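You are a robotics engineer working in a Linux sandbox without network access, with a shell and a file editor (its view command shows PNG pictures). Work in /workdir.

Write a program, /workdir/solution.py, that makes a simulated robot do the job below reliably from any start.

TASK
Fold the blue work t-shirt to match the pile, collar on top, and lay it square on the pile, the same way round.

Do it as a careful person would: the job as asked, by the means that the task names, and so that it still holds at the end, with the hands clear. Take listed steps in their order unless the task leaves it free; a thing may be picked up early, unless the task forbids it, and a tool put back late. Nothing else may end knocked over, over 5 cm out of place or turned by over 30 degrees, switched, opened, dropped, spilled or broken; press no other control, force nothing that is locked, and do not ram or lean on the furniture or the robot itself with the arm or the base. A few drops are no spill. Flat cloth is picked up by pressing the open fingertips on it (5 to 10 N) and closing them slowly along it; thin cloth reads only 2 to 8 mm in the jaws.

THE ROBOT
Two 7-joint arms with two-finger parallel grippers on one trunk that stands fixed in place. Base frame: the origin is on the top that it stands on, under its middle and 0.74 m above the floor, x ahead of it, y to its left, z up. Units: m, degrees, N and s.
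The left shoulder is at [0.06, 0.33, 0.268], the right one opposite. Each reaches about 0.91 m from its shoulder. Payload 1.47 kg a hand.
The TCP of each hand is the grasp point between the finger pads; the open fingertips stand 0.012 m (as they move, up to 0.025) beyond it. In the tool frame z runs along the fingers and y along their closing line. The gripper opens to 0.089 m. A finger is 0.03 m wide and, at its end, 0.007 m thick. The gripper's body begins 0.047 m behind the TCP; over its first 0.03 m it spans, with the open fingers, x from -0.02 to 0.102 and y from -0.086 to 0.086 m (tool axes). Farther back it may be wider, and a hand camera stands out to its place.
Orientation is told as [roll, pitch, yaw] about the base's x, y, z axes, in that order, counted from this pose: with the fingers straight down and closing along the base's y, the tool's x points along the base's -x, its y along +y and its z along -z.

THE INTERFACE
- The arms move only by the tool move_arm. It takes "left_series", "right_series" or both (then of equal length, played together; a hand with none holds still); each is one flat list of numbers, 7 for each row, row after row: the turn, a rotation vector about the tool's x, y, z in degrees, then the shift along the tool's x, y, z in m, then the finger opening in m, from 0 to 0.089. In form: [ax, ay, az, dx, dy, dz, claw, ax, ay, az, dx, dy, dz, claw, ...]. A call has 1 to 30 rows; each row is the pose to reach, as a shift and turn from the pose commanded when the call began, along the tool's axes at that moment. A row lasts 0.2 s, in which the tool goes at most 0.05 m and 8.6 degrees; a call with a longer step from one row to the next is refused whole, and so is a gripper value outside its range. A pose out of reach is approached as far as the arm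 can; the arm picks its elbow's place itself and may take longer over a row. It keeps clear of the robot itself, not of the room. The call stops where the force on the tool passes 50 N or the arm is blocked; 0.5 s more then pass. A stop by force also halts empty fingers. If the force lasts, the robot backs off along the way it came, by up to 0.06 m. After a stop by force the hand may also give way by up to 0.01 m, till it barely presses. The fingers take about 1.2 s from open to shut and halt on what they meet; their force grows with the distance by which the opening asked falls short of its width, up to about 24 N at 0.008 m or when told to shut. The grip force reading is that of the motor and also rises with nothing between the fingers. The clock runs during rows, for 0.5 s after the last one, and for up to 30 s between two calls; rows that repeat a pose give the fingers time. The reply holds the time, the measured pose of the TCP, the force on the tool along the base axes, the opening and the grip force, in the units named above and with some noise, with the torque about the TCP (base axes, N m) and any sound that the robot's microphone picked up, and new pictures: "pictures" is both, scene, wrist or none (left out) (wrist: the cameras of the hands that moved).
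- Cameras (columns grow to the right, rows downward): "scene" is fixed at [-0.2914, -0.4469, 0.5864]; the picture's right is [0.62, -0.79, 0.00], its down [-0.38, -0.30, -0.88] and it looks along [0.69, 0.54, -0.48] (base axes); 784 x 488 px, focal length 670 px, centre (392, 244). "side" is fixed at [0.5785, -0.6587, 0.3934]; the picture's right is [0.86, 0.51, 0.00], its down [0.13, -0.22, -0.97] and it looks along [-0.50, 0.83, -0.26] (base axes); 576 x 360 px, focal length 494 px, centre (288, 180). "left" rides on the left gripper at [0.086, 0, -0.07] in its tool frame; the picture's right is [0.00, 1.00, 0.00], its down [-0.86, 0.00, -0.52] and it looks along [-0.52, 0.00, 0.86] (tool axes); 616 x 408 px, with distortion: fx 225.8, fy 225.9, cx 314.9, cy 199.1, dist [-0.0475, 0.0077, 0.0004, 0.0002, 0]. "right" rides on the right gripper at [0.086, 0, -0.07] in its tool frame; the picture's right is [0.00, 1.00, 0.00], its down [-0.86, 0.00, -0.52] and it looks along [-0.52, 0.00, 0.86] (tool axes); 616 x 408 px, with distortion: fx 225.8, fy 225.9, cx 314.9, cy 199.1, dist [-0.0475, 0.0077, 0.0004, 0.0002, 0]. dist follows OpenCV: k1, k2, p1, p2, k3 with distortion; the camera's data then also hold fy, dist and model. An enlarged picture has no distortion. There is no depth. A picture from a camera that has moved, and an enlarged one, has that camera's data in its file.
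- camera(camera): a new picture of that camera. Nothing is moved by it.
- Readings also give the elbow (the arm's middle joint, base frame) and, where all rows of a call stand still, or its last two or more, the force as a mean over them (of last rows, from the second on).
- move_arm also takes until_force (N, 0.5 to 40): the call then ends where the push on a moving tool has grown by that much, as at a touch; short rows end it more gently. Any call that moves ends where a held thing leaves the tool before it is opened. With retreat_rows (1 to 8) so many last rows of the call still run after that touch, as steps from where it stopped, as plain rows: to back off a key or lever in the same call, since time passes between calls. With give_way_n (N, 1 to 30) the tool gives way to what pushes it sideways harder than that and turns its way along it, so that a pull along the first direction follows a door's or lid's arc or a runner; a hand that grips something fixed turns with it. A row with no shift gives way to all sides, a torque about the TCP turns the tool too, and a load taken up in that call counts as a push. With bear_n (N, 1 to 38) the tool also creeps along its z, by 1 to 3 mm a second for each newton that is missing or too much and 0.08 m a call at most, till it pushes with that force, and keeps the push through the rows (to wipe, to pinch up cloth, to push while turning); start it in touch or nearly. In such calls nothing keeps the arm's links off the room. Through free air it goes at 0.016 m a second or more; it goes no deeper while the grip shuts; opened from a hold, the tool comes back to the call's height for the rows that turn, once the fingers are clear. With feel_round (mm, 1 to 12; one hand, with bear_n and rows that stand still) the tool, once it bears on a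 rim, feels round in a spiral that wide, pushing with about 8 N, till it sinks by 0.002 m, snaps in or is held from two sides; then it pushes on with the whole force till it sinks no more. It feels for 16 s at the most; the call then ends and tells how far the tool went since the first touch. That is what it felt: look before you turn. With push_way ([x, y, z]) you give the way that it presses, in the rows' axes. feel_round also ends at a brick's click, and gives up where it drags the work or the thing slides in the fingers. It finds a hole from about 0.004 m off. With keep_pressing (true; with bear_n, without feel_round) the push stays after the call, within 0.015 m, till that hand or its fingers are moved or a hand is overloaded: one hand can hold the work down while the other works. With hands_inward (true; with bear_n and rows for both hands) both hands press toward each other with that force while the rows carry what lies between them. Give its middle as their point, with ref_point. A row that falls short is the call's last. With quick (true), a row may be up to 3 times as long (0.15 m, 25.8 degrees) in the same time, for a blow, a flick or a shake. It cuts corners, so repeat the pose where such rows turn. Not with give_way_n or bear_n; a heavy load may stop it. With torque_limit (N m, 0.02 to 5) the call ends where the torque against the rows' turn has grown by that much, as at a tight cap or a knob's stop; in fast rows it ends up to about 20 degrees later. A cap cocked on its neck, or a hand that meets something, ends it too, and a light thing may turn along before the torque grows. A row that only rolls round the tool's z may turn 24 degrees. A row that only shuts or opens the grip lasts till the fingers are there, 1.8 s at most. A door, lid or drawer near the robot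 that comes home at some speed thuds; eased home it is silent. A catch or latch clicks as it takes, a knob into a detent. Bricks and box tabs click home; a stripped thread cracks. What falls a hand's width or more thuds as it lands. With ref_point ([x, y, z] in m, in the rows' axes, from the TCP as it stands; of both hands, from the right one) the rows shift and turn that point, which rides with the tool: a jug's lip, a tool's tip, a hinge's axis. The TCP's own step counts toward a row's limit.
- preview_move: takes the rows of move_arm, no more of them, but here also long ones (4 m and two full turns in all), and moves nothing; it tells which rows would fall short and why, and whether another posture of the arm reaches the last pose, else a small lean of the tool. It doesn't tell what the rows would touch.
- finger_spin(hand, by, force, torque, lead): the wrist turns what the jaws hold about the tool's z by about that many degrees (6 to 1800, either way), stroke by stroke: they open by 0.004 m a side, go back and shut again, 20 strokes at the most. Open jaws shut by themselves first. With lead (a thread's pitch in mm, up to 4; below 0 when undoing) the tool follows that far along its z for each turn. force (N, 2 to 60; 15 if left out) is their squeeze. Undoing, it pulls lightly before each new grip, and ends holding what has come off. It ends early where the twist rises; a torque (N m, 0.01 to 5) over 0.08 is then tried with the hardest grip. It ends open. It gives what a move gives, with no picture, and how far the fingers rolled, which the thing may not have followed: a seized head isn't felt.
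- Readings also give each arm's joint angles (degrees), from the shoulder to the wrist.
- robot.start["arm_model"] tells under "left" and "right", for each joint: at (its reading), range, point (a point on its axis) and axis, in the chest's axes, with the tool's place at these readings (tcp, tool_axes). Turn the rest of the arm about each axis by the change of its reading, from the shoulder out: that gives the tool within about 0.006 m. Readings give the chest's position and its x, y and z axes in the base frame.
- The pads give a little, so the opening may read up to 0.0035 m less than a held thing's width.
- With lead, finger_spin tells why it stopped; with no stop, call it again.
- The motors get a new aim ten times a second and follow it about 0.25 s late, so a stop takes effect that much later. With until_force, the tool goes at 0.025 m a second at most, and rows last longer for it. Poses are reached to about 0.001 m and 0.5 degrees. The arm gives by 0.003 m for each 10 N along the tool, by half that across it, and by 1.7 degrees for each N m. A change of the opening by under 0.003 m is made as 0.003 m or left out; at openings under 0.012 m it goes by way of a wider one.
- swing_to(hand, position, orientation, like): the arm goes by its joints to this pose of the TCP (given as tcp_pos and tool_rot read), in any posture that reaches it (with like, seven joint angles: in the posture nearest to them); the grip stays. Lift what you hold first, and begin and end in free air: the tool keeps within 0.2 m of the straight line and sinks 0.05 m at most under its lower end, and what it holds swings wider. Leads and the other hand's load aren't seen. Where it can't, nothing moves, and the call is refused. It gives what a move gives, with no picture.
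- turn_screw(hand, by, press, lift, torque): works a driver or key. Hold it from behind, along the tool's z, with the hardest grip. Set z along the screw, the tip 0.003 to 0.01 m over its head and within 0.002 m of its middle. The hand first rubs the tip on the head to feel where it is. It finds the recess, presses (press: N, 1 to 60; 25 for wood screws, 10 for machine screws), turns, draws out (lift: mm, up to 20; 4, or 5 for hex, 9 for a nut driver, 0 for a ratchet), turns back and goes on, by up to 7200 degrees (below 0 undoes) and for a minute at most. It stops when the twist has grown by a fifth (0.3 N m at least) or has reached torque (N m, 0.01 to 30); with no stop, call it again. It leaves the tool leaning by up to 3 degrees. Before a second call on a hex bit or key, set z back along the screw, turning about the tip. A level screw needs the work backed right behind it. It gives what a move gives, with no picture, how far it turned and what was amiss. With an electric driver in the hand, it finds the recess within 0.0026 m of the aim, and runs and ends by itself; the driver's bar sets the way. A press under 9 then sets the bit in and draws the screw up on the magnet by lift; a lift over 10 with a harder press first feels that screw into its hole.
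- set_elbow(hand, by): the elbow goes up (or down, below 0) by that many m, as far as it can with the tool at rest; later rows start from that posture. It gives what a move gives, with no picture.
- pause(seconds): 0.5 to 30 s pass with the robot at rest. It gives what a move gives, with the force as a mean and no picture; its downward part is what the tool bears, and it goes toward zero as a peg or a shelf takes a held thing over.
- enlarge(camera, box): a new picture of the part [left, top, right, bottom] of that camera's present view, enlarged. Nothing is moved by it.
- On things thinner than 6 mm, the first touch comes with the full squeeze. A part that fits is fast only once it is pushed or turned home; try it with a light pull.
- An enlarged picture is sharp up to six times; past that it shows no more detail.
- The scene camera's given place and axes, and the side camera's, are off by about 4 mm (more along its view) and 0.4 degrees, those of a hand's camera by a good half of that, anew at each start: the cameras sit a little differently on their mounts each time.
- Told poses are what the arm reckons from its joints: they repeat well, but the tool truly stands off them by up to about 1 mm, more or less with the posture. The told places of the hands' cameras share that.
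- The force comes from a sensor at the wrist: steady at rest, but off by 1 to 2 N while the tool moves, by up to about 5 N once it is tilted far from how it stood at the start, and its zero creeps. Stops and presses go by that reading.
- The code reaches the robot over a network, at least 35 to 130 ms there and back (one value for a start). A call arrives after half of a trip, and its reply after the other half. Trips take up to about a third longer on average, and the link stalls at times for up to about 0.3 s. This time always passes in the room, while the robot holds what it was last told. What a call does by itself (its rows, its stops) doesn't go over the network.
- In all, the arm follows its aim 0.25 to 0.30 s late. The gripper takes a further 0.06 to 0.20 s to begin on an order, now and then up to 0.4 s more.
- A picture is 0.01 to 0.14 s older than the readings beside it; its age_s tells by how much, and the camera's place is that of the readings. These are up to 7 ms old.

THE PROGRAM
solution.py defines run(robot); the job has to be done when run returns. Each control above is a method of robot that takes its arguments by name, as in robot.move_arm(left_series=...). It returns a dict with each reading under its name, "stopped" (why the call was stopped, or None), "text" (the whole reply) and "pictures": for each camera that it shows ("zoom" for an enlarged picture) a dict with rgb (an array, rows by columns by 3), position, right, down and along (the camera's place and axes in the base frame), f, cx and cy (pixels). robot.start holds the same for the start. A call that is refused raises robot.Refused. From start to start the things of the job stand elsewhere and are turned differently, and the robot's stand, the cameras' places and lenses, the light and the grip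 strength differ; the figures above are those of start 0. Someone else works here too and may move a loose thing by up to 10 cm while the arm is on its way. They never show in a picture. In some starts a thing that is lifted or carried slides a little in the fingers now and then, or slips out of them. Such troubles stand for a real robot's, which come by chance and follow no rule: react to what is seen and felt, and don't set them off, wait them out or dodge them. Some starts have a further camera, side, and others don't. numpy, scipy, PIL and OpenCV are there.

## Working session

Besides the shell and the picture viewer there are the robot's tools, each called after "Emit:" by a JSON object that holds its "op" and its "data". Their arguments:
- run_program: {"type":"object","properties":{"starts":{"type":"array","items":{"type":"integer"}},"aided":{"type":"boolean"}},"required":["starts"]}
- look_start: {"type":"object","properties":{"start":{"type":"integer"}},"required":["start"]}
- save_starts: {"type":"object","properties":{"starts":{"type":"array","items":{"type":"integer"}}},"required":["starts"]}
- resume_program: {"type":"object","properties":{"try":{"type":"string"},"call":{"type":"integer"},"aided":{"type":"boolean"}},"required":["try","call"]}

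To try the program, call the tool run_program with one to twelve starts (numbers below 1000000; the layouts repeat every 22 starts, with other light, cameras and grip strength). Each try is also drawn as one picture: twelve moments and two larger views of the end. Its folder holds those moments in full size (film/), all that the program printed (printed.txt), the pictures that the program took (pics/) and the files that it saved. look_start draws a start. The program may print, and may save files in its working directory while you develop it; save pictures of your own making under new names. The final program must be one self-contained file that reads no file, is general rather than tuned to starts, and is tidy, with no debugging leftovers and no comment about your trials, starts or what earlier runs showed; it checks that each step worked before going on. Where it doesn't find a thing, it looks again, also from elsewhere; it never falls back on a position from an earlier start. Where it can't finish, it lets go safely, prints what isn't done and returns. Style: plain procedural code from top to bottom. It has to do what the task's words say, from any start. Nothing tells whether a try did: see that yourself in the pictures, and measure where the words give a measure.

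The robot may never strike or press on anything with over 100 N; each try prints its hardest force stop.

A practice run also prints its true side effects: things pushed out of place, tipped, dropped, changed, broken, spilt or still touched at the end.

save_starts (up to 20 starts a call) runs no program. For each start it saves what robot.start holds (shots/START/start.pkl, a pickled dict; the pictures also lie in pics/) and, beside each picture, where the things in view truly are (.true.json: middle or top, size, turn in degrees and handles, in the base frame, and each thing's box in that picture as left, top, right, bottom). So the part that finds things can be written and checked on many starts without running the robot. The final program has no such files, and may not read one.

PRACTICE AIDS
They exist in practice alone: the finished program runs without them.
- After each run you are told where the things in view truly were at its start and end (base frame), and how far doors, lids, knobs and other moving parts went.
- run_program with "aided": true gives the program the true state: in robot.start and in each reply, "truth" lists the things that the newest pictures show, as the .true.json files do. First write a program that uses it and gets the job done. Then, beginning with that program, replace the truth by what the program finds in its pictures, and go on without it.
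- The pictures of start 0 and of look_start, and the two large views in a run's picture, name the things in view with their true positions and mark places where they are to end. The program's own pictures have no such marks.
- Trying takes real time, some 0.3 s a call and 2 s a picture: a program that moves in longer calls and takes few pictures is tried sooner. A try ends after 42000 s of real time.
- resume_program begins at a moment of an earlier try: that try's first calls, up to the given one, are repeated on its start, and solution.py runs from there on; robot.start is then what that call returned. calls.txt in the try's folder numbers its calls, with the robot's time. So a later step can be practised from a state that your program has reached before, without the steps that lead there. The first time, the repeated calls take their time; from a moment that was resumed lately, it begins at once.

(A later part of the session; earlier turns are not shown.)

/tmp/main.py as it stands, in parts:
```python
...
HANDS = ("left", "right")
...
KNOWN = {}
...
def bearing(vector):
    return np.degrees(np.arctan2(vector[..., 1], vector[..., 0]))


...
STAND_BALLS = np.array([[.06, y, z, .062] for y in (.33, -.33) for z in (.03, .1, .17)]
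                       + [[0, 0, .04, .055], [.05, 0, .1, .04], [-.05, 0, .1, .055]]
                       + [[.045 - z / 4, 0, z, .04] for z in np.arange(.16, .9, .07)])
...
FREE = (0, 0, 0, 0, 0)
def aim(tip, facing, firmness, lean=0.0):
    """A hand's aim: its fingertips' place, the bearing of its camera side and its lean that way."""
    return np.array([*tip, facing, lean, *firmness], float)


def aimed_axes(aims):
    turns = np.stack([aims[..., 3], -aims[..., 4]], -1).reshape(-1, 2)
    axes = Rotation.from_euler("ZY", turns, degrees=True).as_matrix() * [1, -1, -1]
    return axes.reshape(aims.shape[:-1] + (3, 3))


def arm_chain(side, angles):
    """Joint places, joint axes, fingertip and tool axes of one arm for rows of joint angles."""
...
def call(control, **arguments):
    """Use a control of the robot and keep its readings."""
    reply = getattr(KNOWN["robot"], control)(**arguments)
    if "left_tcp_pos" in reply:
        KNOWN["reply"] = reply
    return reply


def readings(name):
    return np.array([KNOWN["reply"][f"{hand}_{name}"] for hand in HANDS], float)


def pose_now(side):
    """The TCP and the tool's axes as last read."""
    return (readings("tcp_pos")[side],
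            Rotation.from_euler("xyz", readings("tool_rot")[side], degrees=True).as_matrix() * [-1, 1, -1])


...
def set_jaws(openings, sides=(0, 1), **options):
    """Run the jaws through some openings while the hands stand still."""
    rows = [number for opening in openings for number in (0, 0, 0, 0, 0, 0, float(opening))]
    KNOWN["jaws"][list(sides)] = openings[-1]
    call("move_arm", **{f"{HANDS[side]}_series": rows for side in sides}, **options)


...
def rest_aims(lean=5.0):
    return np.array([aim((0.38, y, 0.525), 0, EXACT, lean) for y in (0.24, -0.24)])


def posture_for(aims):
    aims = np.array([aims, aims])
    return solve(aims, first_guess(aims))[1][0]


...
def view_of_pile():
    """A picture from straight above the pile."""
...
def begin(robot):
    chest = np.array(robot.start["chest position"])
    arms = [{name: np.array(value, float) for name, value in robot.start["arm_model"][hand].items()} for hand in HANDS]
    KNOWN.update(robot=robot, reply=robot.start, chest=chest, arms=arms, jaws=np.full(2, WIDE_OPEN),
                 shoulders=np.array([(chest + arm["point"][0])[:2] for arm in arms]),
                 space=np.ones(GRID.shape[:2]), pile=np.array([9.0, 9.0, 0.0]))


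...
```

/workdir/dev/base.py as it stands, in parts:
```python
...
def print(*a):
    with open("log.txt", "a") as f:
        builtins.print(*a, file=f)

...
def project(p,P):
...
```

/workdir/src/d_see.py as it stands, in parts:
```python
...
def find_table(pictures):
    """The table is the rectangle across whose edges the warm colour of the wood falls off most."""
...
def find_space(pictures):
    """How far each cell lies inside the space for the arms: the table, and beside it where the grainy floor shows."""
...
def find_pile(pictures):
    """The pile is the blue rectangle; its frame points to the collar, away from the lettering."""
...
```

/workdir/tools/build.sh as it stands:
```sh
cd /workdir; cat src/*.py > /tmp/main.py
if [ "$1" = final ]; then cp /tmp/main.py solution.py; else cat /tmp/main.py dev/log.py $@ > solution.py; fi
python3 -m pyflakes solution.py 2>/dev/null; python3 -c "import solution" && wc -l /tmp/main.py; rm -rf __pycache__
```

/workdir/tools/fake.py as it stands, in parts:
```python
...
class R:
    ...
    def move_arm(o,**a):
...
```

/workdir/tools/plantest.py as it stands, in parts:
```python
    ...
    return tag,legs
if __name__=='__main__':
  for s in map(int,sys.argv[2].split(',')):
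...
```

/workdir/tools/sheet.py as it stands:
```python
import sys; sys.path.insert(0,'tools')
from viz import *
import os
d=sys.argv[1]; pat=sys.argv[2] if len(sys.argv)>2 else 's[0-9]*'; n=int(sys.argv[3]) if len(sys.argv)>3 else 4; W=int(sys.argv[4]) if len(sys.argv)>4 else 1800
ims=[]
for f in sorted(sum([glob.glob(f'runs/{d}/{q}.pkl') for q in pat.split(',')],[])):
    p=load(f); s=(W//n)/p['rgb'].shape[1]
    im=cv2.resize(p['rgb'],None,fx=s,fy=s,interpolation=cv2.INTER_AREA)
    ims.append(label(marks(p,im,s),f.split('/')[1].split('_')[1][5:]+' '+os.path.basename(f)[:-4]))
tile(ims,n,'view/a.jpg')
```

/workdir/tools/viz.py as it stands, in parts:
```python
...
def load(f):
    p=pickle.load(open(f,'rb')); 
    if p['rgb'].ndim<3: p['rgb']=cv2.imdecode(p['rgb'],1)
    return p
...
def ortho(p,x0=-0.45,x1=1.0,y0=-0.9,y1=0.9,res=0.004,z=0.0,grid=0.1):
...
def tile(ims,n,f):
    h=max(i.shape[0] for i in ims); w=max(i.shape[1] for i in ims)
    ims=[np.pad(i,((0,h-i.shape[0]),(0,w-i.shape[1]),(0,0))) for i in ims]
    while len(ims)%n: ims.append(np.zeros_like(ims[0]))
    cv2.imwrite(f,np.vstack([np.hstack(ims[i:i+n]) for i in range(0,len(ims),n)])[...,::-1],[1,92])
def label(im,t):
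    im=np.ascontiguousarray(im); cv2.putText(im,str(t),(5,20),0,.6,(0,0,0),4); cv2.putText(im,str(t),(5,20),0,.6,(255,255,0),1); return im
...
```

```bash
cd /workdir && cat > tools/off.py <<'E'
import sys,time,pickle,os,glob; sys.path.insert(0,'/workdir/tools')
os.environ['OPENBLAS_NUM_THREADS']='1'; os.environ['OMP_NUM_THREADS']='1'
import viz
exec(''.join(open(f).read() for f in sorted(glob.glob('/workdir/src/*.py'))))
np.set_printoptions(linewidth=200,suppress=True,precision=3)
class _R:
    class Refused(Exception): pass
def start(s=0):
    r=_R(); r.start=pickle.load(open(f'/workdir/shots/{s%22}/start.pkl','rb')); begin(r)
def pics(d,pat): return [viz.load(f) for f in sorted(glob.glob(f'/workdir/runs/{d}/{pat}.pkl'))]
def surveyed(d):
    start(int(d.split('start')[1])); P=pics(d,'s00[1-4]_survey*')
    KNOWN['table']=find_table(P)[0]; KNOWN['space']=find_space(P); KNOWN['pile']=find_pile(P)[0]; return P
E
cat > /tmp/t.py <<'E'
exec(open('/workdir/tools/off.py').read())
ims=[]
for s in (3,8,0,15):
    P=surveyed(f'015_start{s}')
    KNOWN['reply']=dict(KNOWN['reply']); q=posture_for(rest_aims(32))
    for i,h in enumerate(HANDS): KNOWN['reply'][h+'_joint angles']=q[i]
    print(posture_for(rest_aims()).round(), q.round())
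    def swing(side,a): print(side,a.round(),arm_chain(side,a[None])[0][0,[3,4]].ravel())
    def hand_pictures(s): pass
    view_of_pile()
    im=viz.ortho(P[1],-.5,1.1,-1,1,.004); sp=cv2.resize(KNOWN['space'],None,fx=.5,fy=.5)[::-1,::-1]
    im[sp[:im.shape[0],:im.shape[1]]<0]//=2; ims.append(im)
viz.tile(ims,2,'view/b.jpg')
print(KNOWN['arms'][1])
E
python3 /tmp/t.py
```

```text
[[ 16. -17.   1.  80.  -1. 112.  16.]
 [ 16. -17.   1.  80.  -1. 112.  16.]] [[ 50. -43.  -9. 110. -27.  88.  36.]
 [ 42. -42.  -6. 109. -22.  87.  32.]]
1 [ 38. -35. -11. 101.  -9. 104.  11.] [-0.034 -0.417  0.537  0.222 -0.296  0.744]
0 [ 16. -20.   1.  83.  -1. 109.  16.] [0.013 0.343 0.562 0.274 0.265 0.785]
[[ 16. -17.   1.  80.  -1. 112.  16.]
 [ 16. -17.   1.  80.  -1. 112.  16.]] [[ 51. -44. -10. 109. -28.  88.  37.]
 [ 37. -42.  -5. 109. -20.  85.  30.]]
1 [ 34. -37.  -8. 101.  -8. 105.  13.] [-0.046 -0.411  0.534  0.209 -0.3    0.748]
0 [ 16. -19.   1.  82.  -1. 110.  16.] [0.015 0.342 0.562 0.275 0.263 0.785]
[[ 16. -17.   1.  80.  -1. 112.  16.]
 [ 16. -17.   1.  80.  -1. 112.  16.]] [[  6. -43.   9. 111.  -1.  81.  14.]
 [ 11. -43.   7. 111.  -4.  81.  16.]]
0 [ 16. -17.   1.  80.  -1. 112.  16.] [0.026 0.339 0.564 0.284 0.261 0.789]
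1 [-62. -50.   0. 115.  -0. 100.   0.] [-0.029 -0.163  0.498  0.102 -0.408  0.712]
[[ 16. -17.   1.  80.  -1. 112.  16.]
 [ 16. -17.   1.  80.  -1. 112.  16.]] [[-25. -49.  20. 110.  19.  84.  -4.]
 [-29. -50.  20. 110.  21.  85.  -6.]]
1 [ -2. -15.   0.  93.  -0.  87.  -0.] [ 0.035 -0.329  0.565  0.354 -0.34   0.712]
0 [ 16. -17.   0.  80.  -1. 112.  16.] [0.026 0.339 0.564 0.284 0.261 0.789]
{'at': array([  56.57,  -22.09,  -18.81,  119.7 ,   -7.03,   81.26, -139.92]), 'range': array([[-175.,  175.],
       [-116.,  118.],
       [-175.,  175.],
       [  -3.,  181.],
       [-175.,  175.],
       [ -95.,  178.],
       [-175.,  175.]]), 'point': array([[ 0.06 , -0.33 ,  0.   ],
       [ 0.06 , -0.33 ,  0.   ],
       [-0.001, -0.422,  0.272],
       [ 0.039, -0.393,  0.29 ],
       [ 0.313, -0.174,  0.315],
       [ 0.313, -0.174,  0.315],
       [ 0.371, -0.125,  0.218]]), 'axis': array([[ 0.   ,  0.   ,  1.   ],
       [-0.835,  0.551,  0.   ],
       [-0.207, -0.314,  0.927],
       [-0.625,  0.771,  0.121],
       [ 0.756,  0.637, -0.15 ],
       [-0.644,  0.765,  0.   ],
       [ 0.001,  0.002, -1.   ]]), 'slides': array([0., 0., 0., 0., 0., 0., 0.]), 'tcp': array([ 0.371, -0.125,  0.068]), 'tool_axes': array([[-1.   , -0.001, -0.001],
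       [-0.001,  1.   ,  0.002],
       [ 0.001,  0.002, -1.   ]])}
```

View /workdir/view/b.jpg

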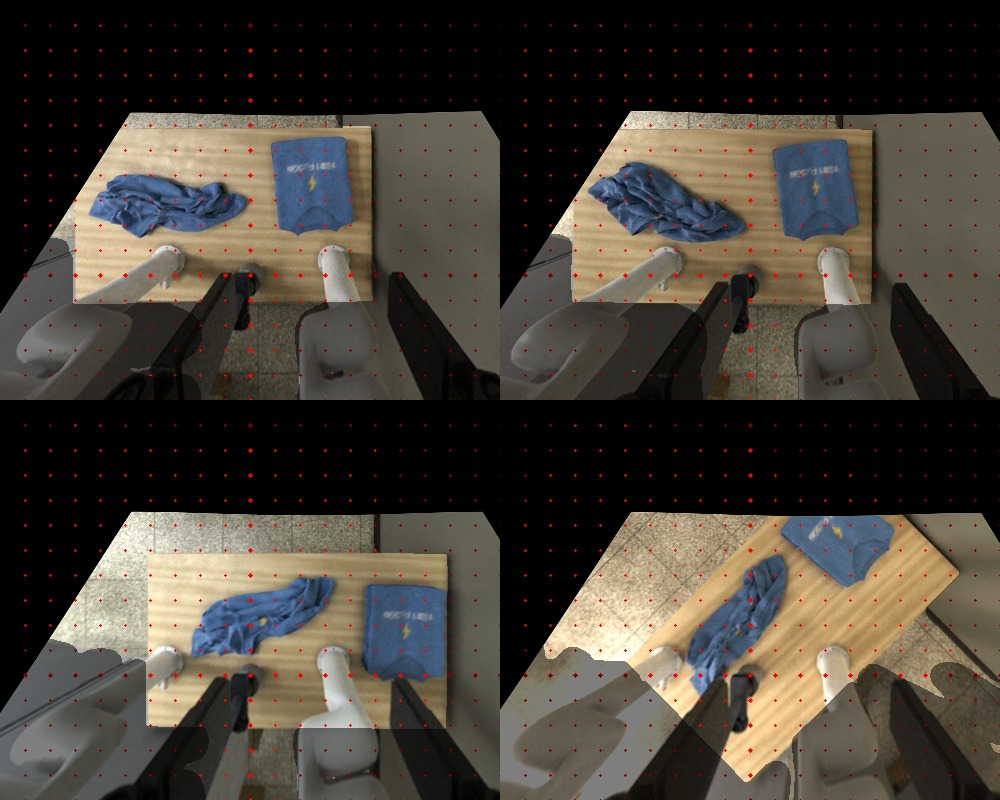

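```bash
cd /workdir && python3 tools/sheet.py '015_start[07]' '*far*,*end_*' 4 1800; ls runs/015_start0/*.pkl | wc -l
```

```text
14
```

View /workdir/view/a.jpg

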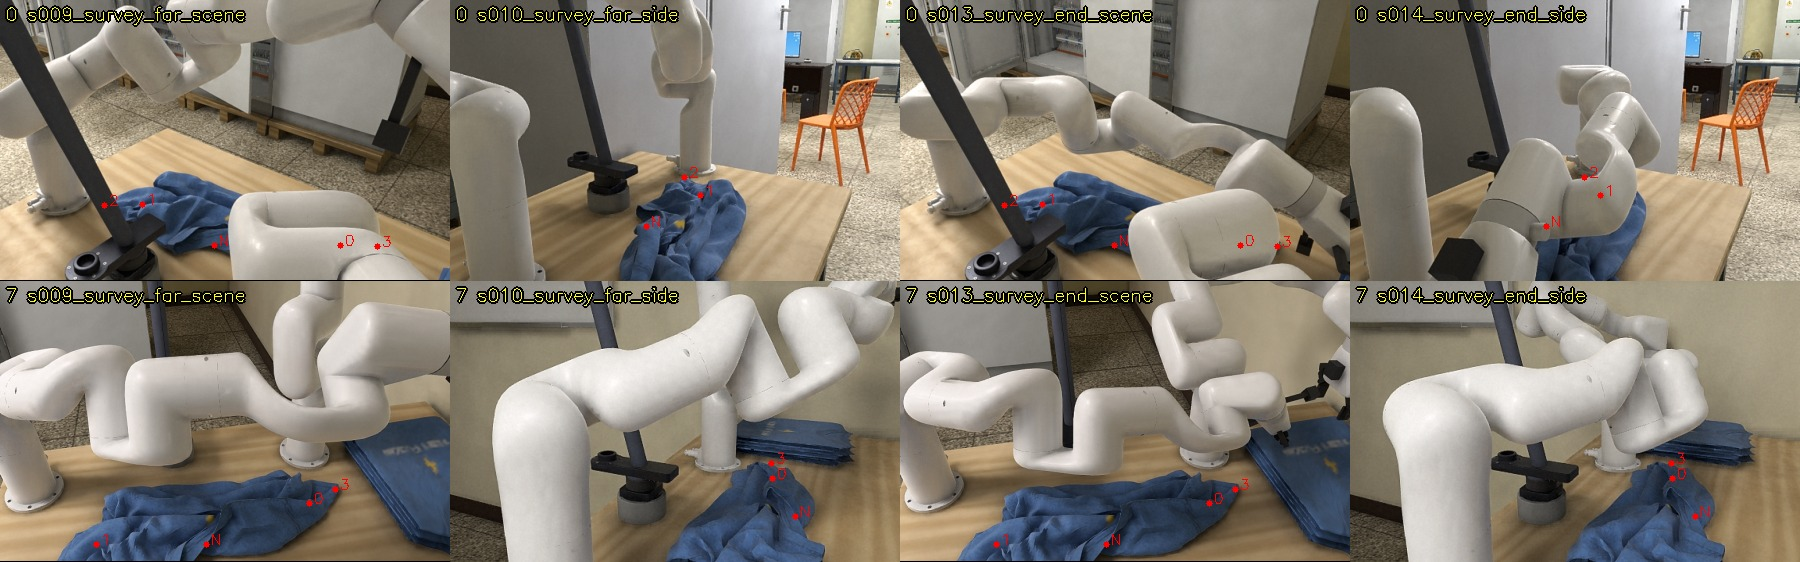

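```bash
cd /workdir && cat > /tmp/t.py <<'E'
exec(open('/workdir/tools/off.py').read())
start(0)
for s in (0,1):
    pl,ax,tip,tool=arm_chain(s,np.zeros((1,7))); print(pl[0]-pl[0,0],ax[0],tip-pl[0,0],tool)
B=np.array([[1,0,0,0,.05],[1,0,.04,0,.047],[2,0,.085,0,.05],[2,0,.075,.07,.045],[2,0,.03,.13,.055],[2,0,0,.19,.047],
[3,.02,-.04,.24,.05],[3,.0525,-.075,.293,.045],[4,.0525,-.02,.293,.047],[4,.0525,.025,.293,.047],[4,.125,0,.24,.047],[4,.13,0,.17,.045],
[5,.13,0,.11,.043],[5,.13,-.04,.06,.04],[5,.13,-.05,0,.042],[6,.13,0,0,.043],[6,.13,.05,0,.043],[6,.206,0,0,.045],[6,.206,0,-.06,.043]])
def balls(side,q):
    out=[]
    for b in B:
        k=int(b[0])
        def tf(q):
            m=KNOWN['arms'][side]; R=np.eye(3); t=KNOWN['chest']
            for j in range(k):
                p=R@m['point'][j]+t; R=R@Rotation.from_rotvec(m['axis'][j]*(q[j]-m['at'][j]),degrees=True).as_matrix(); t=p-R@m['point'][j]
            return R,t
        R0,t0=tf(np.zeros(7)); R,t=tf(q); p=b[1:4]+KNOWN['chest']+KNOWN['arms'][side]['point'][0]
        out.append(R@R0.T@(p-t0)+t)
    return np.array(out)
ims=[]
for s in range(22):
    start(s); st=KNOWN['reply']
    for c in ('scene','side'):
        if c not in st['pictures']: continue
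        p=st['pictures'][c]; im=p['rgb'].copy(); n=0
        for i in (0,1):
            for P,b in zip(balls(i,readings('joint angles')[i]),B):
                u,v=viz.project(p,P); d=(P-p['position'])@p['along']
                if d>.15 and 0<u<im.shape[1] and 0<v<im.shape[0]:
                    n+=b[0]>2; cv2.circle(im,(int(u),int(v)),int(p['f']*b[4]/d),[(255,0,0),(0,160,0),(0,0,255)][int(b[0])%3],1)
        ims.append((n,s,c,viz.label(cv2.resize(im,(784,488)),f'{s}{c}')))
ims.sort(key=lambda t:-t[0]); print([t[:3] for t in ims[:12]])
viz.tile([t[3] for t in ims[:4]],2,'view/b.jpg')
E
python3 /tmp/t.py
```

```text
[[ 0.     0.     0.   ]
 [ 0.     0.     0.   ]
 [ 0.    -0.     0.293]
 [ 0.053  0.     0.293]
 [-0.025 -0.     0.636]
 [-0.025 -0.     0.636]
 [-0.101  0.     0.733]] [[ 0.  0. -1.]
 [-0.  1.  0.]
 [-0. -0. -1.]
 [-0.  1. -0.]
 [-0.  0. -1.]
 [-0.  1.  0.]
 [ 0.  0. -1.]] [[-0.101  0.     0.907]] [[[-1. -0. -0.]
  [ 0. -1. -0.]
  [-0. -0.  1.]]]
[[ 0.     0.     0.   ]
 [-0.     0.     0.   ]
 [ 0.     0.     0.293]
 [ 0.052  0.     0.293]
 [-0.025 -0.     0.636]
 [-0.025 -0.     0.636]
 [-0.101 -0.     0.733]] [[ 0.  0.  1.]
 [-0.  1.  0.]
 [ 0. -0.  1.]
 [-0.  1.  0.]
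 [ 0. -0.  1.]
 [-0.  1.  0.]
 [ 0. -0.  1.]] [[-0.101 -0.     0.907]] [[[-1.  0.  0.]
  [-0. -1. -0.]
  [ 0. -0.  1.]]]
[(np.int64(18), 11, 'side'), (np.int64(18), 13, 'side'), (np.int64(18), 15, 'side'), (np.int64(8), 1, 'side'), (np.int64(6), 17, 'side'), (np.int64(5), 4, 'side'), (np.int64(4), 9, 'side'), (np.int64(4), 20, 'side'), (np.int64(4), 21, 'side'), (np.int64(3), 6, 'side'), (np.int64(2), 16, 'scene'), (np.int64(1), 3, 'side')]
```

View /workdir/view/b.jpg

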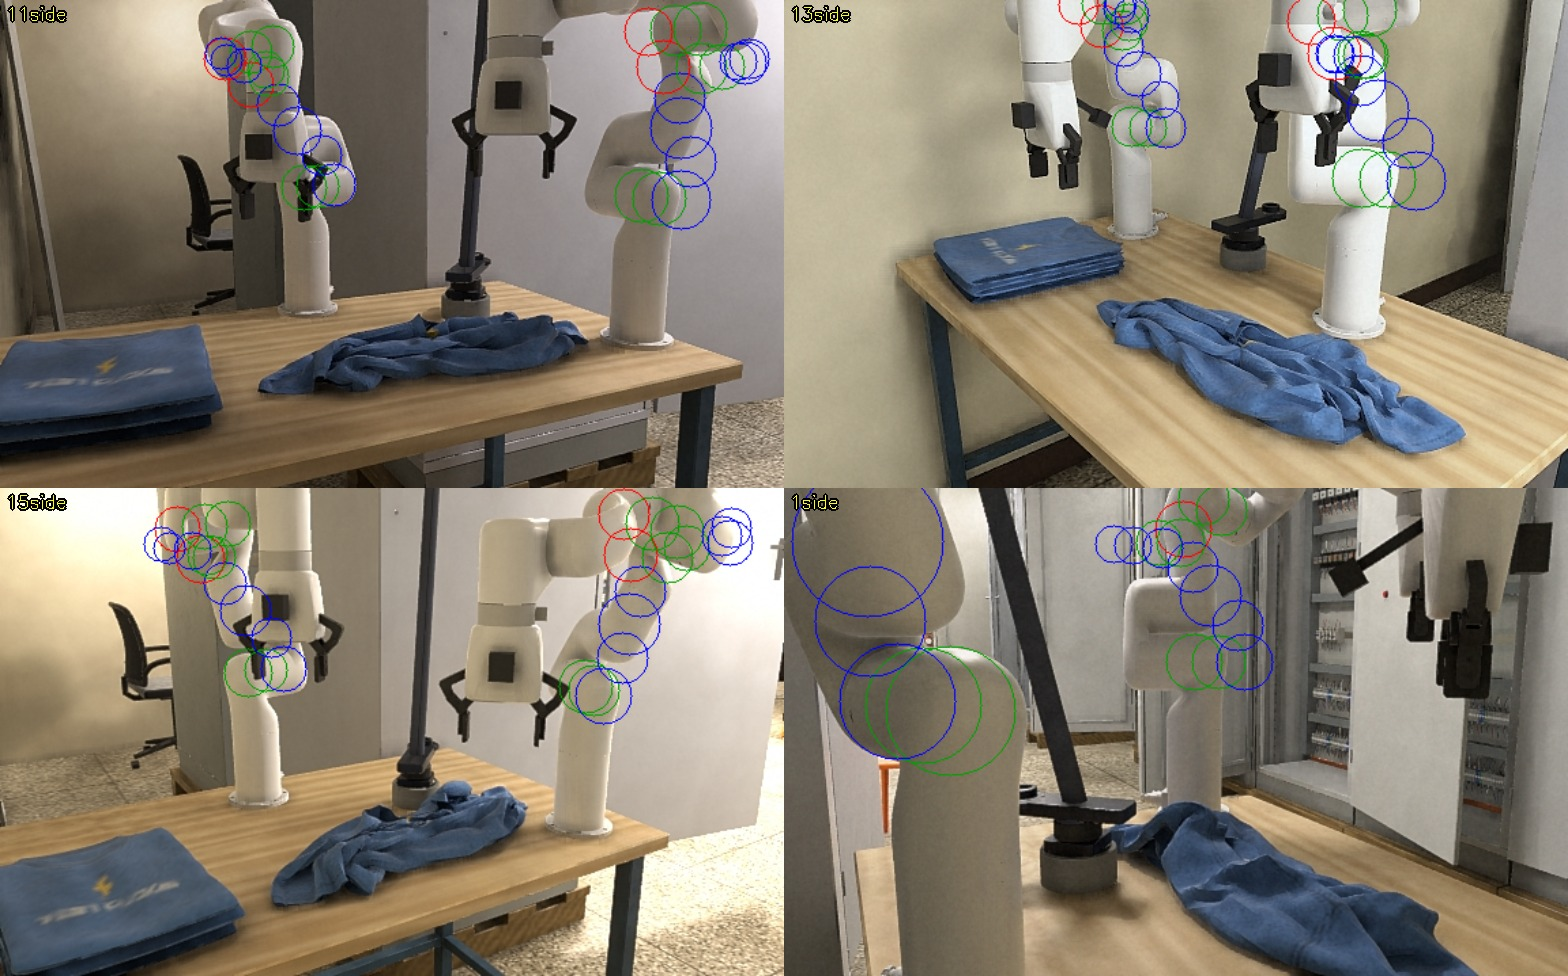

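```bash
cd /workdir && cat > dev/x_cal.py <<'E'

def experiment(robot):
    begin(robot)
    rng = np.random.default_rng(int(abs(robot.start["left_tcp_pos"][0]) * 1e5))
    home = posture_for(rest_aims())
    for s in (1, 0): swing(s, home[s])
    def goto(side, pos, axes):
        p, A = pose_now(side); d = (pos - p) @ A; r = Rotation.from_matrix(A.T @ axes).as_rotvec(degrees=True)
        n = int(max(np.linalg.norm(d) / .048, np.linalg.norm(r) / 8.4)) + 1
        rows = [[*(r * k / n), *(d * k / n), KNOWN["jaws"][side]] for k in range(1, min(n, 30) + 1)]
        return robot.move_arm(**{HANDS[side] + "_series": np.ravel(rows).tolist()})
    def lookat(cam, target):
        al = (target - cam) / np.linalg.norm(target - cam); y = np.cross(al, [0, 0, 1.]); y /= np.linalg.norm(y); dn = np.cross(al, y)
        x = -.86 * dn - .52 * al; z = -.52 * dn + .86 * al; A = np.c_[x / np.linalg.norm(x), y, z / np.linalg.norm(z)]
        for _ in range(2): KNOWN["reply"] = goto(1, cam - A @ [.086, 0, -.07], A)
    shots = []
    lookat(np.array([.50, -.12, .62]), np.array([.06, .33, .55]))
    for q in ([-45, 0, 0, 90, 0, 90, 0], [45, -20, 0, 110, 0, 90, 0], [135, 0, 0, 90, 0, 0, 0], [-135, 0, 0, 90, 0, 90, 0], [45, 0, 0, 30, 0, 90, 0], [-135, 0, 0, 30, 0, 90, 0], [-45, 0, 90, 90, 90, 90, 90]):
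        try: swing(0, np.array(q, float))
        except Exception as e: continue
        shots.append((readings("joint angles"), call("enlarge", camera="right", box=[110, 0, 520, 340])["pictures"]["zoom"]))
    pickle.dump(shots, open("shots.pk", "wb"))
    data = []
    set_jaws([0.004])
    for k in range(170):
        if k % 12 == 0:
            for s in (0, 1, 0):
                try: swing(s, home[s])
                except Exception: pass
        side = rng.integers(2); p, A = pose_now(side)
        pl, _, tip, _ = arm_chain(1 - side, readings("joint angles")[1 - side][None])
        u = rng.random()
        if u < .3: t = np.array([0, 0, rng.uniform(.15, .75)]) + rng.normal(size=3) * [.08, .12, 0]
        elif u < .4: t = np.array([.06, rng.choice([.33, -.33]), rng.uniform(.12, .3)])
        elif u < .8: t = rng.dirichlet([.4] * 4) @ np.r_[pl[0, [0, 3, 4]], tip] + rng.normal(size=3) * .07
        else: t = np.array([rng.uniform(.1, .5), rng.uniform(-.45, .45), rng.uniform(.2, .6)])
        t[2] = np.clip(t[2], .14, .75)
        way = bearing(t[:2] - KNOWN["shoulders"][side])
        axes = aimed_axes(aim(t, way, FREE, rng.uniform(-20, 60))) @ Rotation.from_euler("z", rng.uniform(-130, 130), degrees=True).as_matrix()
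        r = goto(side, t, axes); KNOWN["reply"] = r
        data.append((side, readings("joint angles"), r["stopped"], [str(r[k]) for k in r if "reach" in k]))
    pickle.dump(data, open("probes.pk", "wb"))
E
bash tools/build.sh dev/x_cal.py
```

```text
851 /tmp/main.py
```

Emit:
{"op": "run_program", "data": {"starts": [2,7,17,1,11,12], "aided": true}}

```text
start 2: the program ran to its end; ended at 483 s after 232 calls; force stops 10, the hardest at 110 N; side effects: pressed on the robot itself with the arm or base; picture: runs/016_start2/film.png
truly, at the start (base frame, m): blue work t-shirt middle [0.234, -0.007, 0.019], its own corners (two of the hem, then the upper outer ends) [[0.213, 0.228, 0.002], [0.253, -0.237, 0.002], [0.309, -0.301, 0.017], [0.197, 0.288, 0.016]], the middle of its top edge [0.345, -0.014, 0.011], 30% lying open; folded work t-shirt middle [0.225, 0.575, 0.049], turned -95.0 degrees; folded work t-shirt middle [0.234, 0.564, 0.029], turned -94.0 degrees
truly, at the end (base frame, m): blue work t-shirt middle [0.234, -0.007, 0.019], its own corners (two of the hem, then the upper outer ends) [[0.213, 0.228, 0.002], [0.253, -0.237, 0.002], [0.309, -0.301, 0.017], [0.197, 0.288, 0.016]], the middle of its top edge [0.345, -0.014, 0.011], 30% lying open

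start 7: the program ran to its end; ended at 490 s after 232 calls; force stops 12, the hardest at 205 N; side effects: none; picture: runs/016_start7/film.png
truly, at the start (base frame, m): blue work t-shirt middle [0.222, 0.047, 0.019], its own corners (two of the hem, then the upper outer ends) [[0.221, 0.281, 0.002], [0.236, -0.181, 0.002], [0.296, -0.239, 0.013], [0.207, 0.347, 0.017]], the middle of its top edge [0.305, 0.033, 0.038], 30% lying open
truly, at the end (base frame, m): blue work t-shirt middle [0.222, 0.047, 0.019], its own corners (two of the hem, then the upper outer ends) [[0.221, 0.281, 0.002], [0.236, -0.181, 0.002], [0.296, -0.239, 0.013], [0.207, 0.347, 0.017]], the middle of its top edge [0.305, 0.033, 0.038], 30% lying open

start 17: the program ran to its end; ended at 497 s after 232 calls; force stops 10, the hardest at 140 N; side effects: none; picture: runs/016_start17/film.png
truly, at the start (base frame, m): blue work t-shirt middle [0.206, 0.053, 0.02], its own corners (two of the hem, then the upper outer ends) [[0.295, 0.269, 0.002], [0.121, -0.157, 0.001], [0.153, -0.241, 0.017], [0.324, 0.34, 0.012]], the middle of its top edge [0.229, 0.014, 0.047], 29% lying open; folded work t-shirt middle [0.251, 0.57, 0.049], turned -85.0 degrees; folded work t-shirt middle [0.26, 0.572, 0.029], turned -84.0 degrees; folded work t-shirt middle [0.265, 0.576, 0.009], turned -87.0 degrees
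truly, at the end (base frame, m): blue work t-shirt middle [0.206, 0.053, 0.02], its own corners (two of the hem, then the upper outer ends) [[0.295, 0.269, 0.002], [0.121, -0.157, 0.001], [0.153, -0.241, 0.017], [0.324, 0.34, 0.012]], the middle of its top edge [0.229, 0.014, 0.047], 29% lying open

start 1: the program ran to its end; ended at 505 s after 233 calls; force stops 3, the hardest at 84 N; side effects: none; picture: runs/016_start1/film.png
truly, at the start (base frame, m): blue work t-shirt middle [0.218, 0.029, 0.022], its own corners (two of the hem, then the upper outer ends) [[0.403, -0.118, 0.002], [0.044, 0.171, 0.002], [-0.056, 0.157, 0.02], [0.461, -0.167, 0.009]], the middle of its top edge [0.208, 0.021, 0.047], 28% lying open; folded work t-shirt middle [0.596, -0.427, 0.049], turned 127.0 degrees; folded work t-shirt middle [0.58, -0.424, 0.029], turned 129.0 degrees; folded work t-shirt middle [0.58, -0.432, 0.009], turned 126.0 degrees
truly, at the end (base frame, m): blue work t-shirt middle [0.218, 0.029, 0.022], its own corners (two of the hem, then the upper outer ends) [[0.403, -0.118, 0.002], [0.044, 0.171, 0.002], [-0.056, 0.157, 0.02], [0.461, -0.167, 0.009]], the middle of its top edge [0.208, 0.021, 0.047], 28% lying open

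start 11: the program ran to its end; ended at 461 s after 233 calls; force stops 14, the hardest at 852 N; side effects: pressed on the robot itself with the arm or base; picture: runs/016_start11/film.png
truly, at the start (base frame, m): blue work t-shirt middle [0.277, 0.023, 0.019], its own corners (two of the hem, then the upper outer ends) [[0.437, -0.15, 0.002], [0.125, 0.192, 0.001], [0.034, 0.2, 0.019], [0.487, -0.193, 0.016]], the middle of its top edge [0.2, -0.002, 0.041], 29% lying open; folded work t-shirt middle [0.582, -0.392, 0.049], turned 129.0 degrees; folded work t-shirt middle [0.567, -0.39, 0.029], turned 130.0 degrees; folded work t-shirt middle [0.566, -0.397, 0.009], turned 127.0 degrees
truly, at the end (base frame, m): blue work t-shirt middle [0.277, 0.023, 0.019], its own corners (two of the hem, then the upper outer ends) [[0.437, -0.15, 0.002], [0.125, 0.192, 0.001], [0.034, 0.2, 0.019], [0.487, -0.193, 0.016]], the middle of its top edge [0.2, -0.002, 0.041], 29% lying open

start 12: the program ran to its end; ended at 472 s after 233 calls; force stops 2, the hardest at 59 N; side effects: none; picture: runs/016_start12/film.png
truly, at the start (base frame, m): blue work t-shirt middle [0.26, 0.023, 0.019], its own corners (two of the hem, then the upper outer ends) [[0.441, -0.123, 0.002], [0.079, 0.161, 0.002], [-0.006, 0.16, 0.012], [0.504, -0.163, 0.016]], the middle of its top edge [0.177, -0.057, 0.005], 30% lying open; folded work t-shirt middle [0.559, -0.438, 0.049], turned 128.0 degrees; folded work t-shirt middle [0.544, -0.436, 0.029], turned 129.0 degrees; folded work t-shirt middle [0.543, -0.443, 0.009], turned 126.0 degrees
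truly, at the end (base frame, m): blue work t-shirt middle [0.26, 0.023, 0.019], its own corners (two of the hem, then the upper outer ends) [[0.441, -0.123, 0.002], [0.079, 0.161, 0.002], [-0.006, 0.16, 0.012], [0.504, -0.163, 0.016]], the middle of its top edge [0.177, -0.057, 0.005], 30% lying open
```

```bash
cd /workdir
cat > /tmp/t.py <<'E'
exec(open('/workdir/tools/off.py').read())
import collections
C=collections.Counter()
for d in glob.glob('runs/016_*'):
    for side,q,st,r in pickle.load(open(d+'/probes.pk','rb')):
        C[(re.sub(r'[\d.]+|left|right','',str(st))[:110],re.sub(r'[\d.,]+ ?','',str(r))[:100])]+=1
for k,v in C.most_common(): print(v,k)
S=pickle.load(open('runs/016_start1/shots.pk','rb'))
for q,p in S: print(q[0])
viz.tile([cv2.resize(p['rgb'],None,fx=.6,fy=.6) for q,p in S],4,'view/a.jpg'); print(p['rgb'].shape,p.keys())
E
python3 /tmp/t.py
```

```text
515 ('None', "['row (row : the arm would meet the other arm; short by m and degrees)']")
179 ('None', '[]')
151 ('None', '["row (row : the arm would meet the robot\'s body; short by m and degrees)"]')
68 ('None', "['row (row : the arm is stretched; short by m and degrees)']")
45 ('None', "['row (row : joint at its end (is at the shoulder); short by m and degrees)']")
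24 ('stopped in row  ( hand): the force on the tool passed its limit at  N (the readings are from after the stop) (', "['row (row : the arm would meet the other arm; short by m and degrees)']")
16 ('stopped in row  ( hand): the force on the tool passed its limit at  N (the readings are from after the stop) (', '[]')
5 ('stopped in row  ( hand): the arm was blocked (forearm on something outside); the commanded pose is now the mea', '[]')
4 ('stopped in row  ( hand): the force on the tool passed its limit at  N (the readings are from after the stop) (', "['row (row : the arm is stretched; short by m and degrees)']")
2 ('stopped in row  ( hand): the arm was blocked (hand on the other arm); the commanded pose is now the measured o', '[]')
2 ('stopped in row  ( hand): the arm was blocked (forearm on something outside); the commanded pose is now the mea', '["row (row : the arm would meet the robot\'s body; short by m and degrees)"]')
2 ('stopped in row  ( hand): the arm was blocked (arm near the other arm); the commanded pose is now the measured ', '[]')
2 ('stopped in row  ( hand): the force on the tool passed its limit at  N (the readings are from after the stop) (', '["row (row : the arm would meet the robot\'s body; short by m and degrees)"]')
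1 ('stopped in row  ( hand): the force on the tool passed its limit at  N (the readings are from after the stop); ', "['row (row : the arm would meet the other arm; short by m and degrees)']")
1 ('stopped in row  ( hand): the arm was blocked (hand on the other arm); the commanded pose is now the measured o', "['row (row : the arm would meet the other arm; short by m and degrees)']")
1 ('stopped in row  ( hand): the arm was blocked (forearm on the other arm); the commanded pose is now the measure', "['row (row : the arm would meet the other arm; short by m and degrees)']")
1 ('stopped in row  ( hand): the arm was blocked; the commanded pose is now the measured one', "['row (row : the arm would meet the other arm; short by m and degrees)']")
1 ('stopped in row  ( hand): the arm was blocked (forearm on something outside); the commanded pose is now the mea', "['row (row : joint at its end (is at the shoulder); short by m and degrees)']")
[-37.5  -0.2  -7.3  90.2   0.   89.8   0.2]
[ 43.6 -19.9   1.2 109.9   0.2  89.9  -0.1]
[-107.9    0.2  -27.2   89.7    0.1   90.4   -0.3]
[34.4 -0.8 10.3 31.6  0.1 89.2  0. ]
[-61.8   0.1 -73.8  30.1   0.7  90.   -0.4]
[-41.5   0.6  87.   90.   89.4  89.6  90.4]
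(411, 616, 3) dict_keys(['position', 'right', 'down', 'along', 'f', 'cx', 'cy', 'age_s', 'rgb'])
```

View /workdir/view/a.jpg

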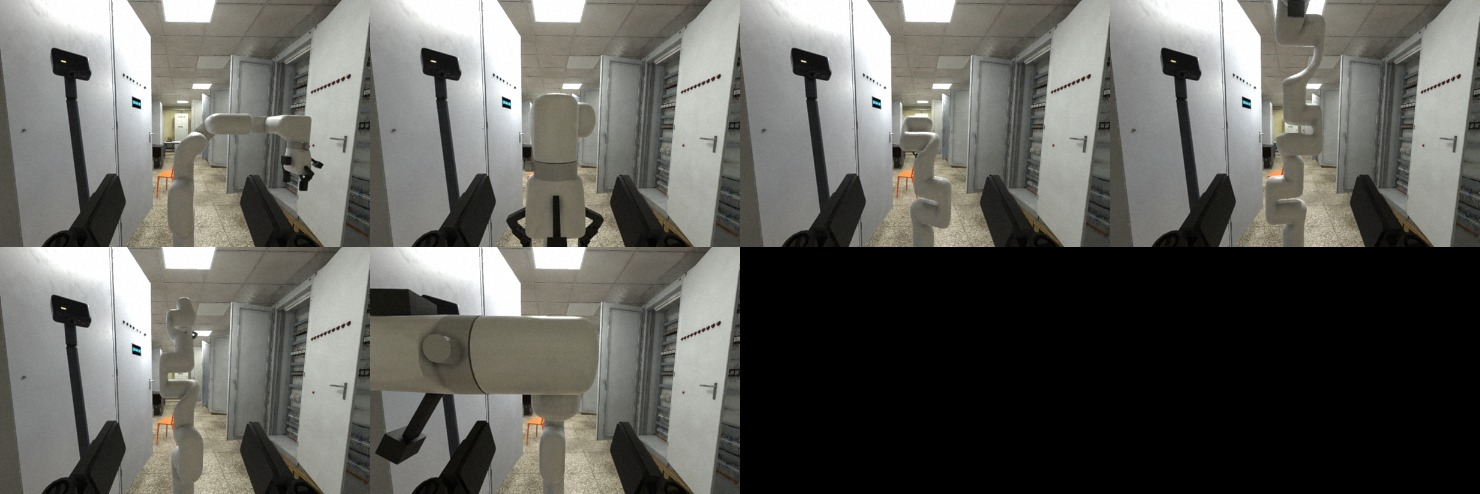

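```bash
cd /workdir && cat > tools/cal.py <<'E'
exec(open('/workdir/tools/off.py').read())
start(0)
def frames(side,Q):
    m=KNOWN['arms'][side]
    def tf(Q):
        R=np.tile(np.eye(3),(len(Q),1,1)); t=KNOWN['chest']+np.zeros((len(Q),3)); o=[(R,t)]
        for j in range(7):
            p=R@m['point'][j]+t; R=R@Rotation.from_rotvec(np.outer(Q[:,j]-m['at'][j],m['axis'][j]),degrees=True).as_matrix(); t=p-R@m['point'][j]; o.append((R,t))
        return o
    sh=KNOWN['chest']+m['point'][0]
    o=[(R@R0[0].T,R@(R0[0].T@(sh-t0[0]))+t) for (R,t),(R0,t0) in zip(tf(Q),tf(np.zeros((1,7))))]
    return np.stack([a for a,b in o],1),np.stack([b for a,b in o],1)
def put(F,B):
    k=B[:,0].astype(int); return np.einsum('nkij,kj->nki',F[0][:,k],B[:,1:4])+F[1][:,k]
def overlay(B,ST):
    ims=[]
    S=pickle.load(open('runs/016_start1/shots.pk','rb'))
    for (q,p),box in zip([S[0],S[0],S[3],S[4],S[2]],[(40,200),(260,560),(230,390),(230,390),(230,390)]):
        s=2; im=cv2.resize(p['rgb'],None,fx=s,fy=s,interpolation=cv2.INTER_CUBIC); im=np.uint8(255*(im/255)**.7)
        for P,b in list(zip(put(frames(0,q[:1]),B)[0],B))+[(b[:3],[0,0,0,0,b[3]]) for b in ST]:
            u,v=viz.project(p,P); d=(P-p['position'])@p['along']
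            if d>.1: cv2.circle(im,(int(u*s),int(v*s)),int(s*p['f']*b[4]/d),[(255,0,0),(0,220,0),(0,0,255)][int(b[0])%3],1)
        ims.append(im[:,box[0]*s:box[1]*s])
    viz.tile([np.hstack(ims)],1,'view/a.jpg')
B0=np.array([[1,0,0,0,.05],[2,0,-.075,0,.047],[2,0,-.07,.1,.047],[2,0,0,.12,.047],[2,0,0,.19,.047],
[3,.02,.05,.23,.047],[3,.053,.065,.293,.04],[4,.053,0,.293,.047],[4,.053,-.05,.3,.045],[4,-.01,-.04,.37,.045],[4,-.025,0,.45,.045],
[5,-.025,0,.51,.04],[5,-.025,.05,.57,.035],[5,-.025,.055,.636,.04],[6,-.025,0,.636,.043],[6,-.101,0,.62,.045],[6,-.101,0,.69,.043],
[7,-.101,0,.76,.052],[7,-.101,.035,.815,.03],[7,-.101,-.035,.815,.03],[7,-.156,0,.76,.02],[7,-.187,0,.81,.025],[7,-.101,0,.87,.022]])
if __name__=='__main__': overlay(B0,STAND_BALLS)
E
python3 tools/cal.py
```

```text
(no output)
```

View /workdir/view/a.jpg

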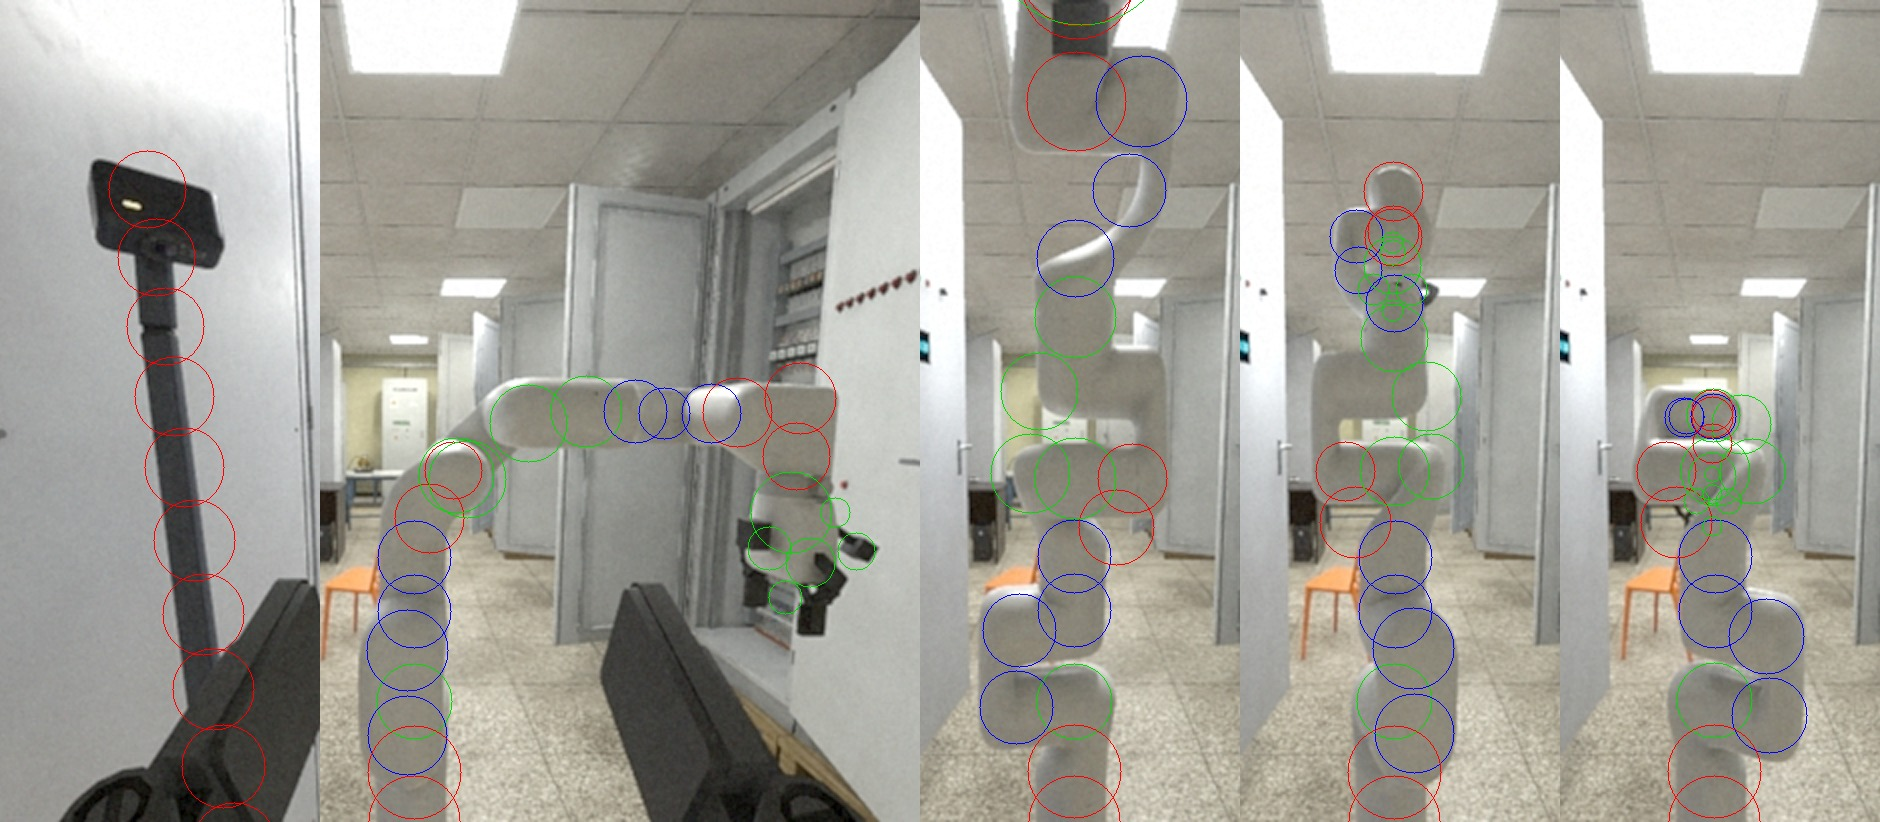

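```bash
cd /workdir && cat > tools/cal2.py <<'E'
__name__='x'
exec(open('/workdir/tools/cal.py').read())
import collections
B1=np.array([[1,0,0,0,.05],[2,0,-.075,0,.05],[2,0,-.075,.1,.05],[2,0,0,.11,.047],[2,0,0,.19,.047],
[3,.045,-.02,.28,.047],[4,.053,.06,.293,.045],[4,-.02,.055,.37,.043],[4,-.025,0,.375,.045],[4,-.025,0,.45,.045],
[5,-.025,.01,.51,.04],[5,-.025,.05,.57,.035],[5,-.025,.05,.636,.043],[6,-.025,-.012,.636,.043],[6,-.101,0,.625,.045],[6,-.101,0,.69,.045],
[7,-.101,0,.76,.052],[7,-.101,.035,.815,.03],[7,-.101,-.035,.815,.03],[7,-.156,0,.76,.02],[7,-.187,0,.81,.025],[7,-.101,0,.87,.022]])
D=sum([pickle.load(open(d+'/probes.pk','rb')) for d in sorted(glob.glob('runs/016_*'))],[])
Q=np.array([d[1] for d in D]); side=np.array([d[0] for d in D])
kind=np.array(['hit' if d[2] and 'force' in d[2] else 'stop' if d[2] else 'arm' if 'other arm' in str(d[3]) else 'body' if 'body' in str(d[3]) else 'free' for d in D])
F=[frames(i,Q[:,i]) for i in (0,1)]
def both(B): return put(F[0],B),put(F[1],B*[1,1,-1,1,1])
def gaps(B,ST):
    L,R=both(B); r=B[:,4]
    aa=np.linalg.norm(L[:,:,None]-R[:,None],axis=-1)-r[:,None]-r
    M=np.where(side[:,None,None],R,L)
    bb=np.linalg.norm(M[:,:,None]-ST[:,:3],axis=-1)-r[:,None]-ST[:,3]; bb[:,:5]=1
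    ss=np.linalg.norm(M[:,:,None]-M[:,None,:5],axis=-1)-r[:,None]-r[:5]; ss[:,:11]=1
    return aa,np.concatenate([bb,ss],2)
def rep(B,ST):
    aa,bb=gaps(B,ST)
    for k,g in (('arm',aa),('body',bb),('free',aa),('free',bb),('hit',aa),('hit',bb)):
        g=g[kind==k]; m=g.min((1,2)); print(k,len(m),np.percentile(m,[0,2,10,25,50,75,90,98]))
        if k in('arm','body'):
            C=collections.defaultdict(list)
            for x in g:
                i,j=np.unravel_index(x.argmin(),x.shape); C[tuple(sorted((int(B[i,0]),int(B[j,0])))) if k=='arm' else (int(B[i,0]),'base' if j<6 else 'foot' if j<9 else 'post' if j<len(ST) else 'self')].append(x.min())
            for p,v in sorted(C.items()): print('   ',p,len(v),np.percentile(v,[0,25,50,75,100]))
E
cat > /tmp/t.py <<'E'
exec(open('/workdir/tools/cal2.py').read())
rep(B1,STAND_BALLS)
E
python3 /tmp/t.py
```

```text
arm 515 [-0.027 -0.021 -0.016 -0.008 -0.001  0.007  0.014  0.029]
    (1, 7) 12 [0.009 0.009 0.024 0.03  0.04 ]
    (2, 7) 35 [0.001 0.009 0.014 0.022 0.038]
    (3, 6) 1 [0.005 0.005 0.005 0.005 0.005]
    (3, 7) 24 [-0.008  0.006  0.009  0.014  0.027]
    (4, 6) 15 [0.001 0.003 0.006 0.007 0.017]
    (4, 7) 47 [-0.005  0.004  0.008  0.012  0.031]
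    (5, 6) 32 [-0.009 -0.003  0.     0.002  0.012]
    (5, 7) 38 [-0.018 -0.006 -0.001  0.004  0.03 ]
    (6, 6) 38 [-0.01  -0.007 -0.001  0.002  0.005]
    (6, 7) 206 [-0.027 -0.011 -0.005  0.001  0.016]
    (7, 7) 67 [-0.022 -0.017 -0.016 -0.004  0.021]
body 151 [-0.051 -0.046 -0.035 -0.017  0.005  0.016  0.03   0.056]
    (3, 'base') 1 [0.168 0.168 0.168 0.168 0.168]
    (4, 'post') 29 [-0.028 -0.017 -0.003 -0.003  0.039]
    (5, 'post') 1 [-0.022 -0.022 -0.022 -0.022 -0.022]
    (5, 'self') 1 [0.025 0.025 0.025 0.025 0.025]
    (6, 'post') 9 [-0.037 -0.035 -0.031 -0.026  0.032]
    (7, 'post') 43 [-0.051 -0.035 -0.026 -0.003  0.132]
    (7, 'self') 67 [-0.009  0.01   0.015  0.026  0.04 ]
free 292 [-0.014 -0.008  0.003  0.032  0.106  0.21   0.333  0.421]
free 292 [-0.04  -0.032  0.006  0.044  0.114  0.192  0.229  0.263]
hit 47 [-0.022 -0.02  -0.016 -0.009 -0.004 -0.001  0.005  0.011]
hit 47 [-0.001  0.003  0.027  0.093  0.159  0.209  0.251  0.267]
```

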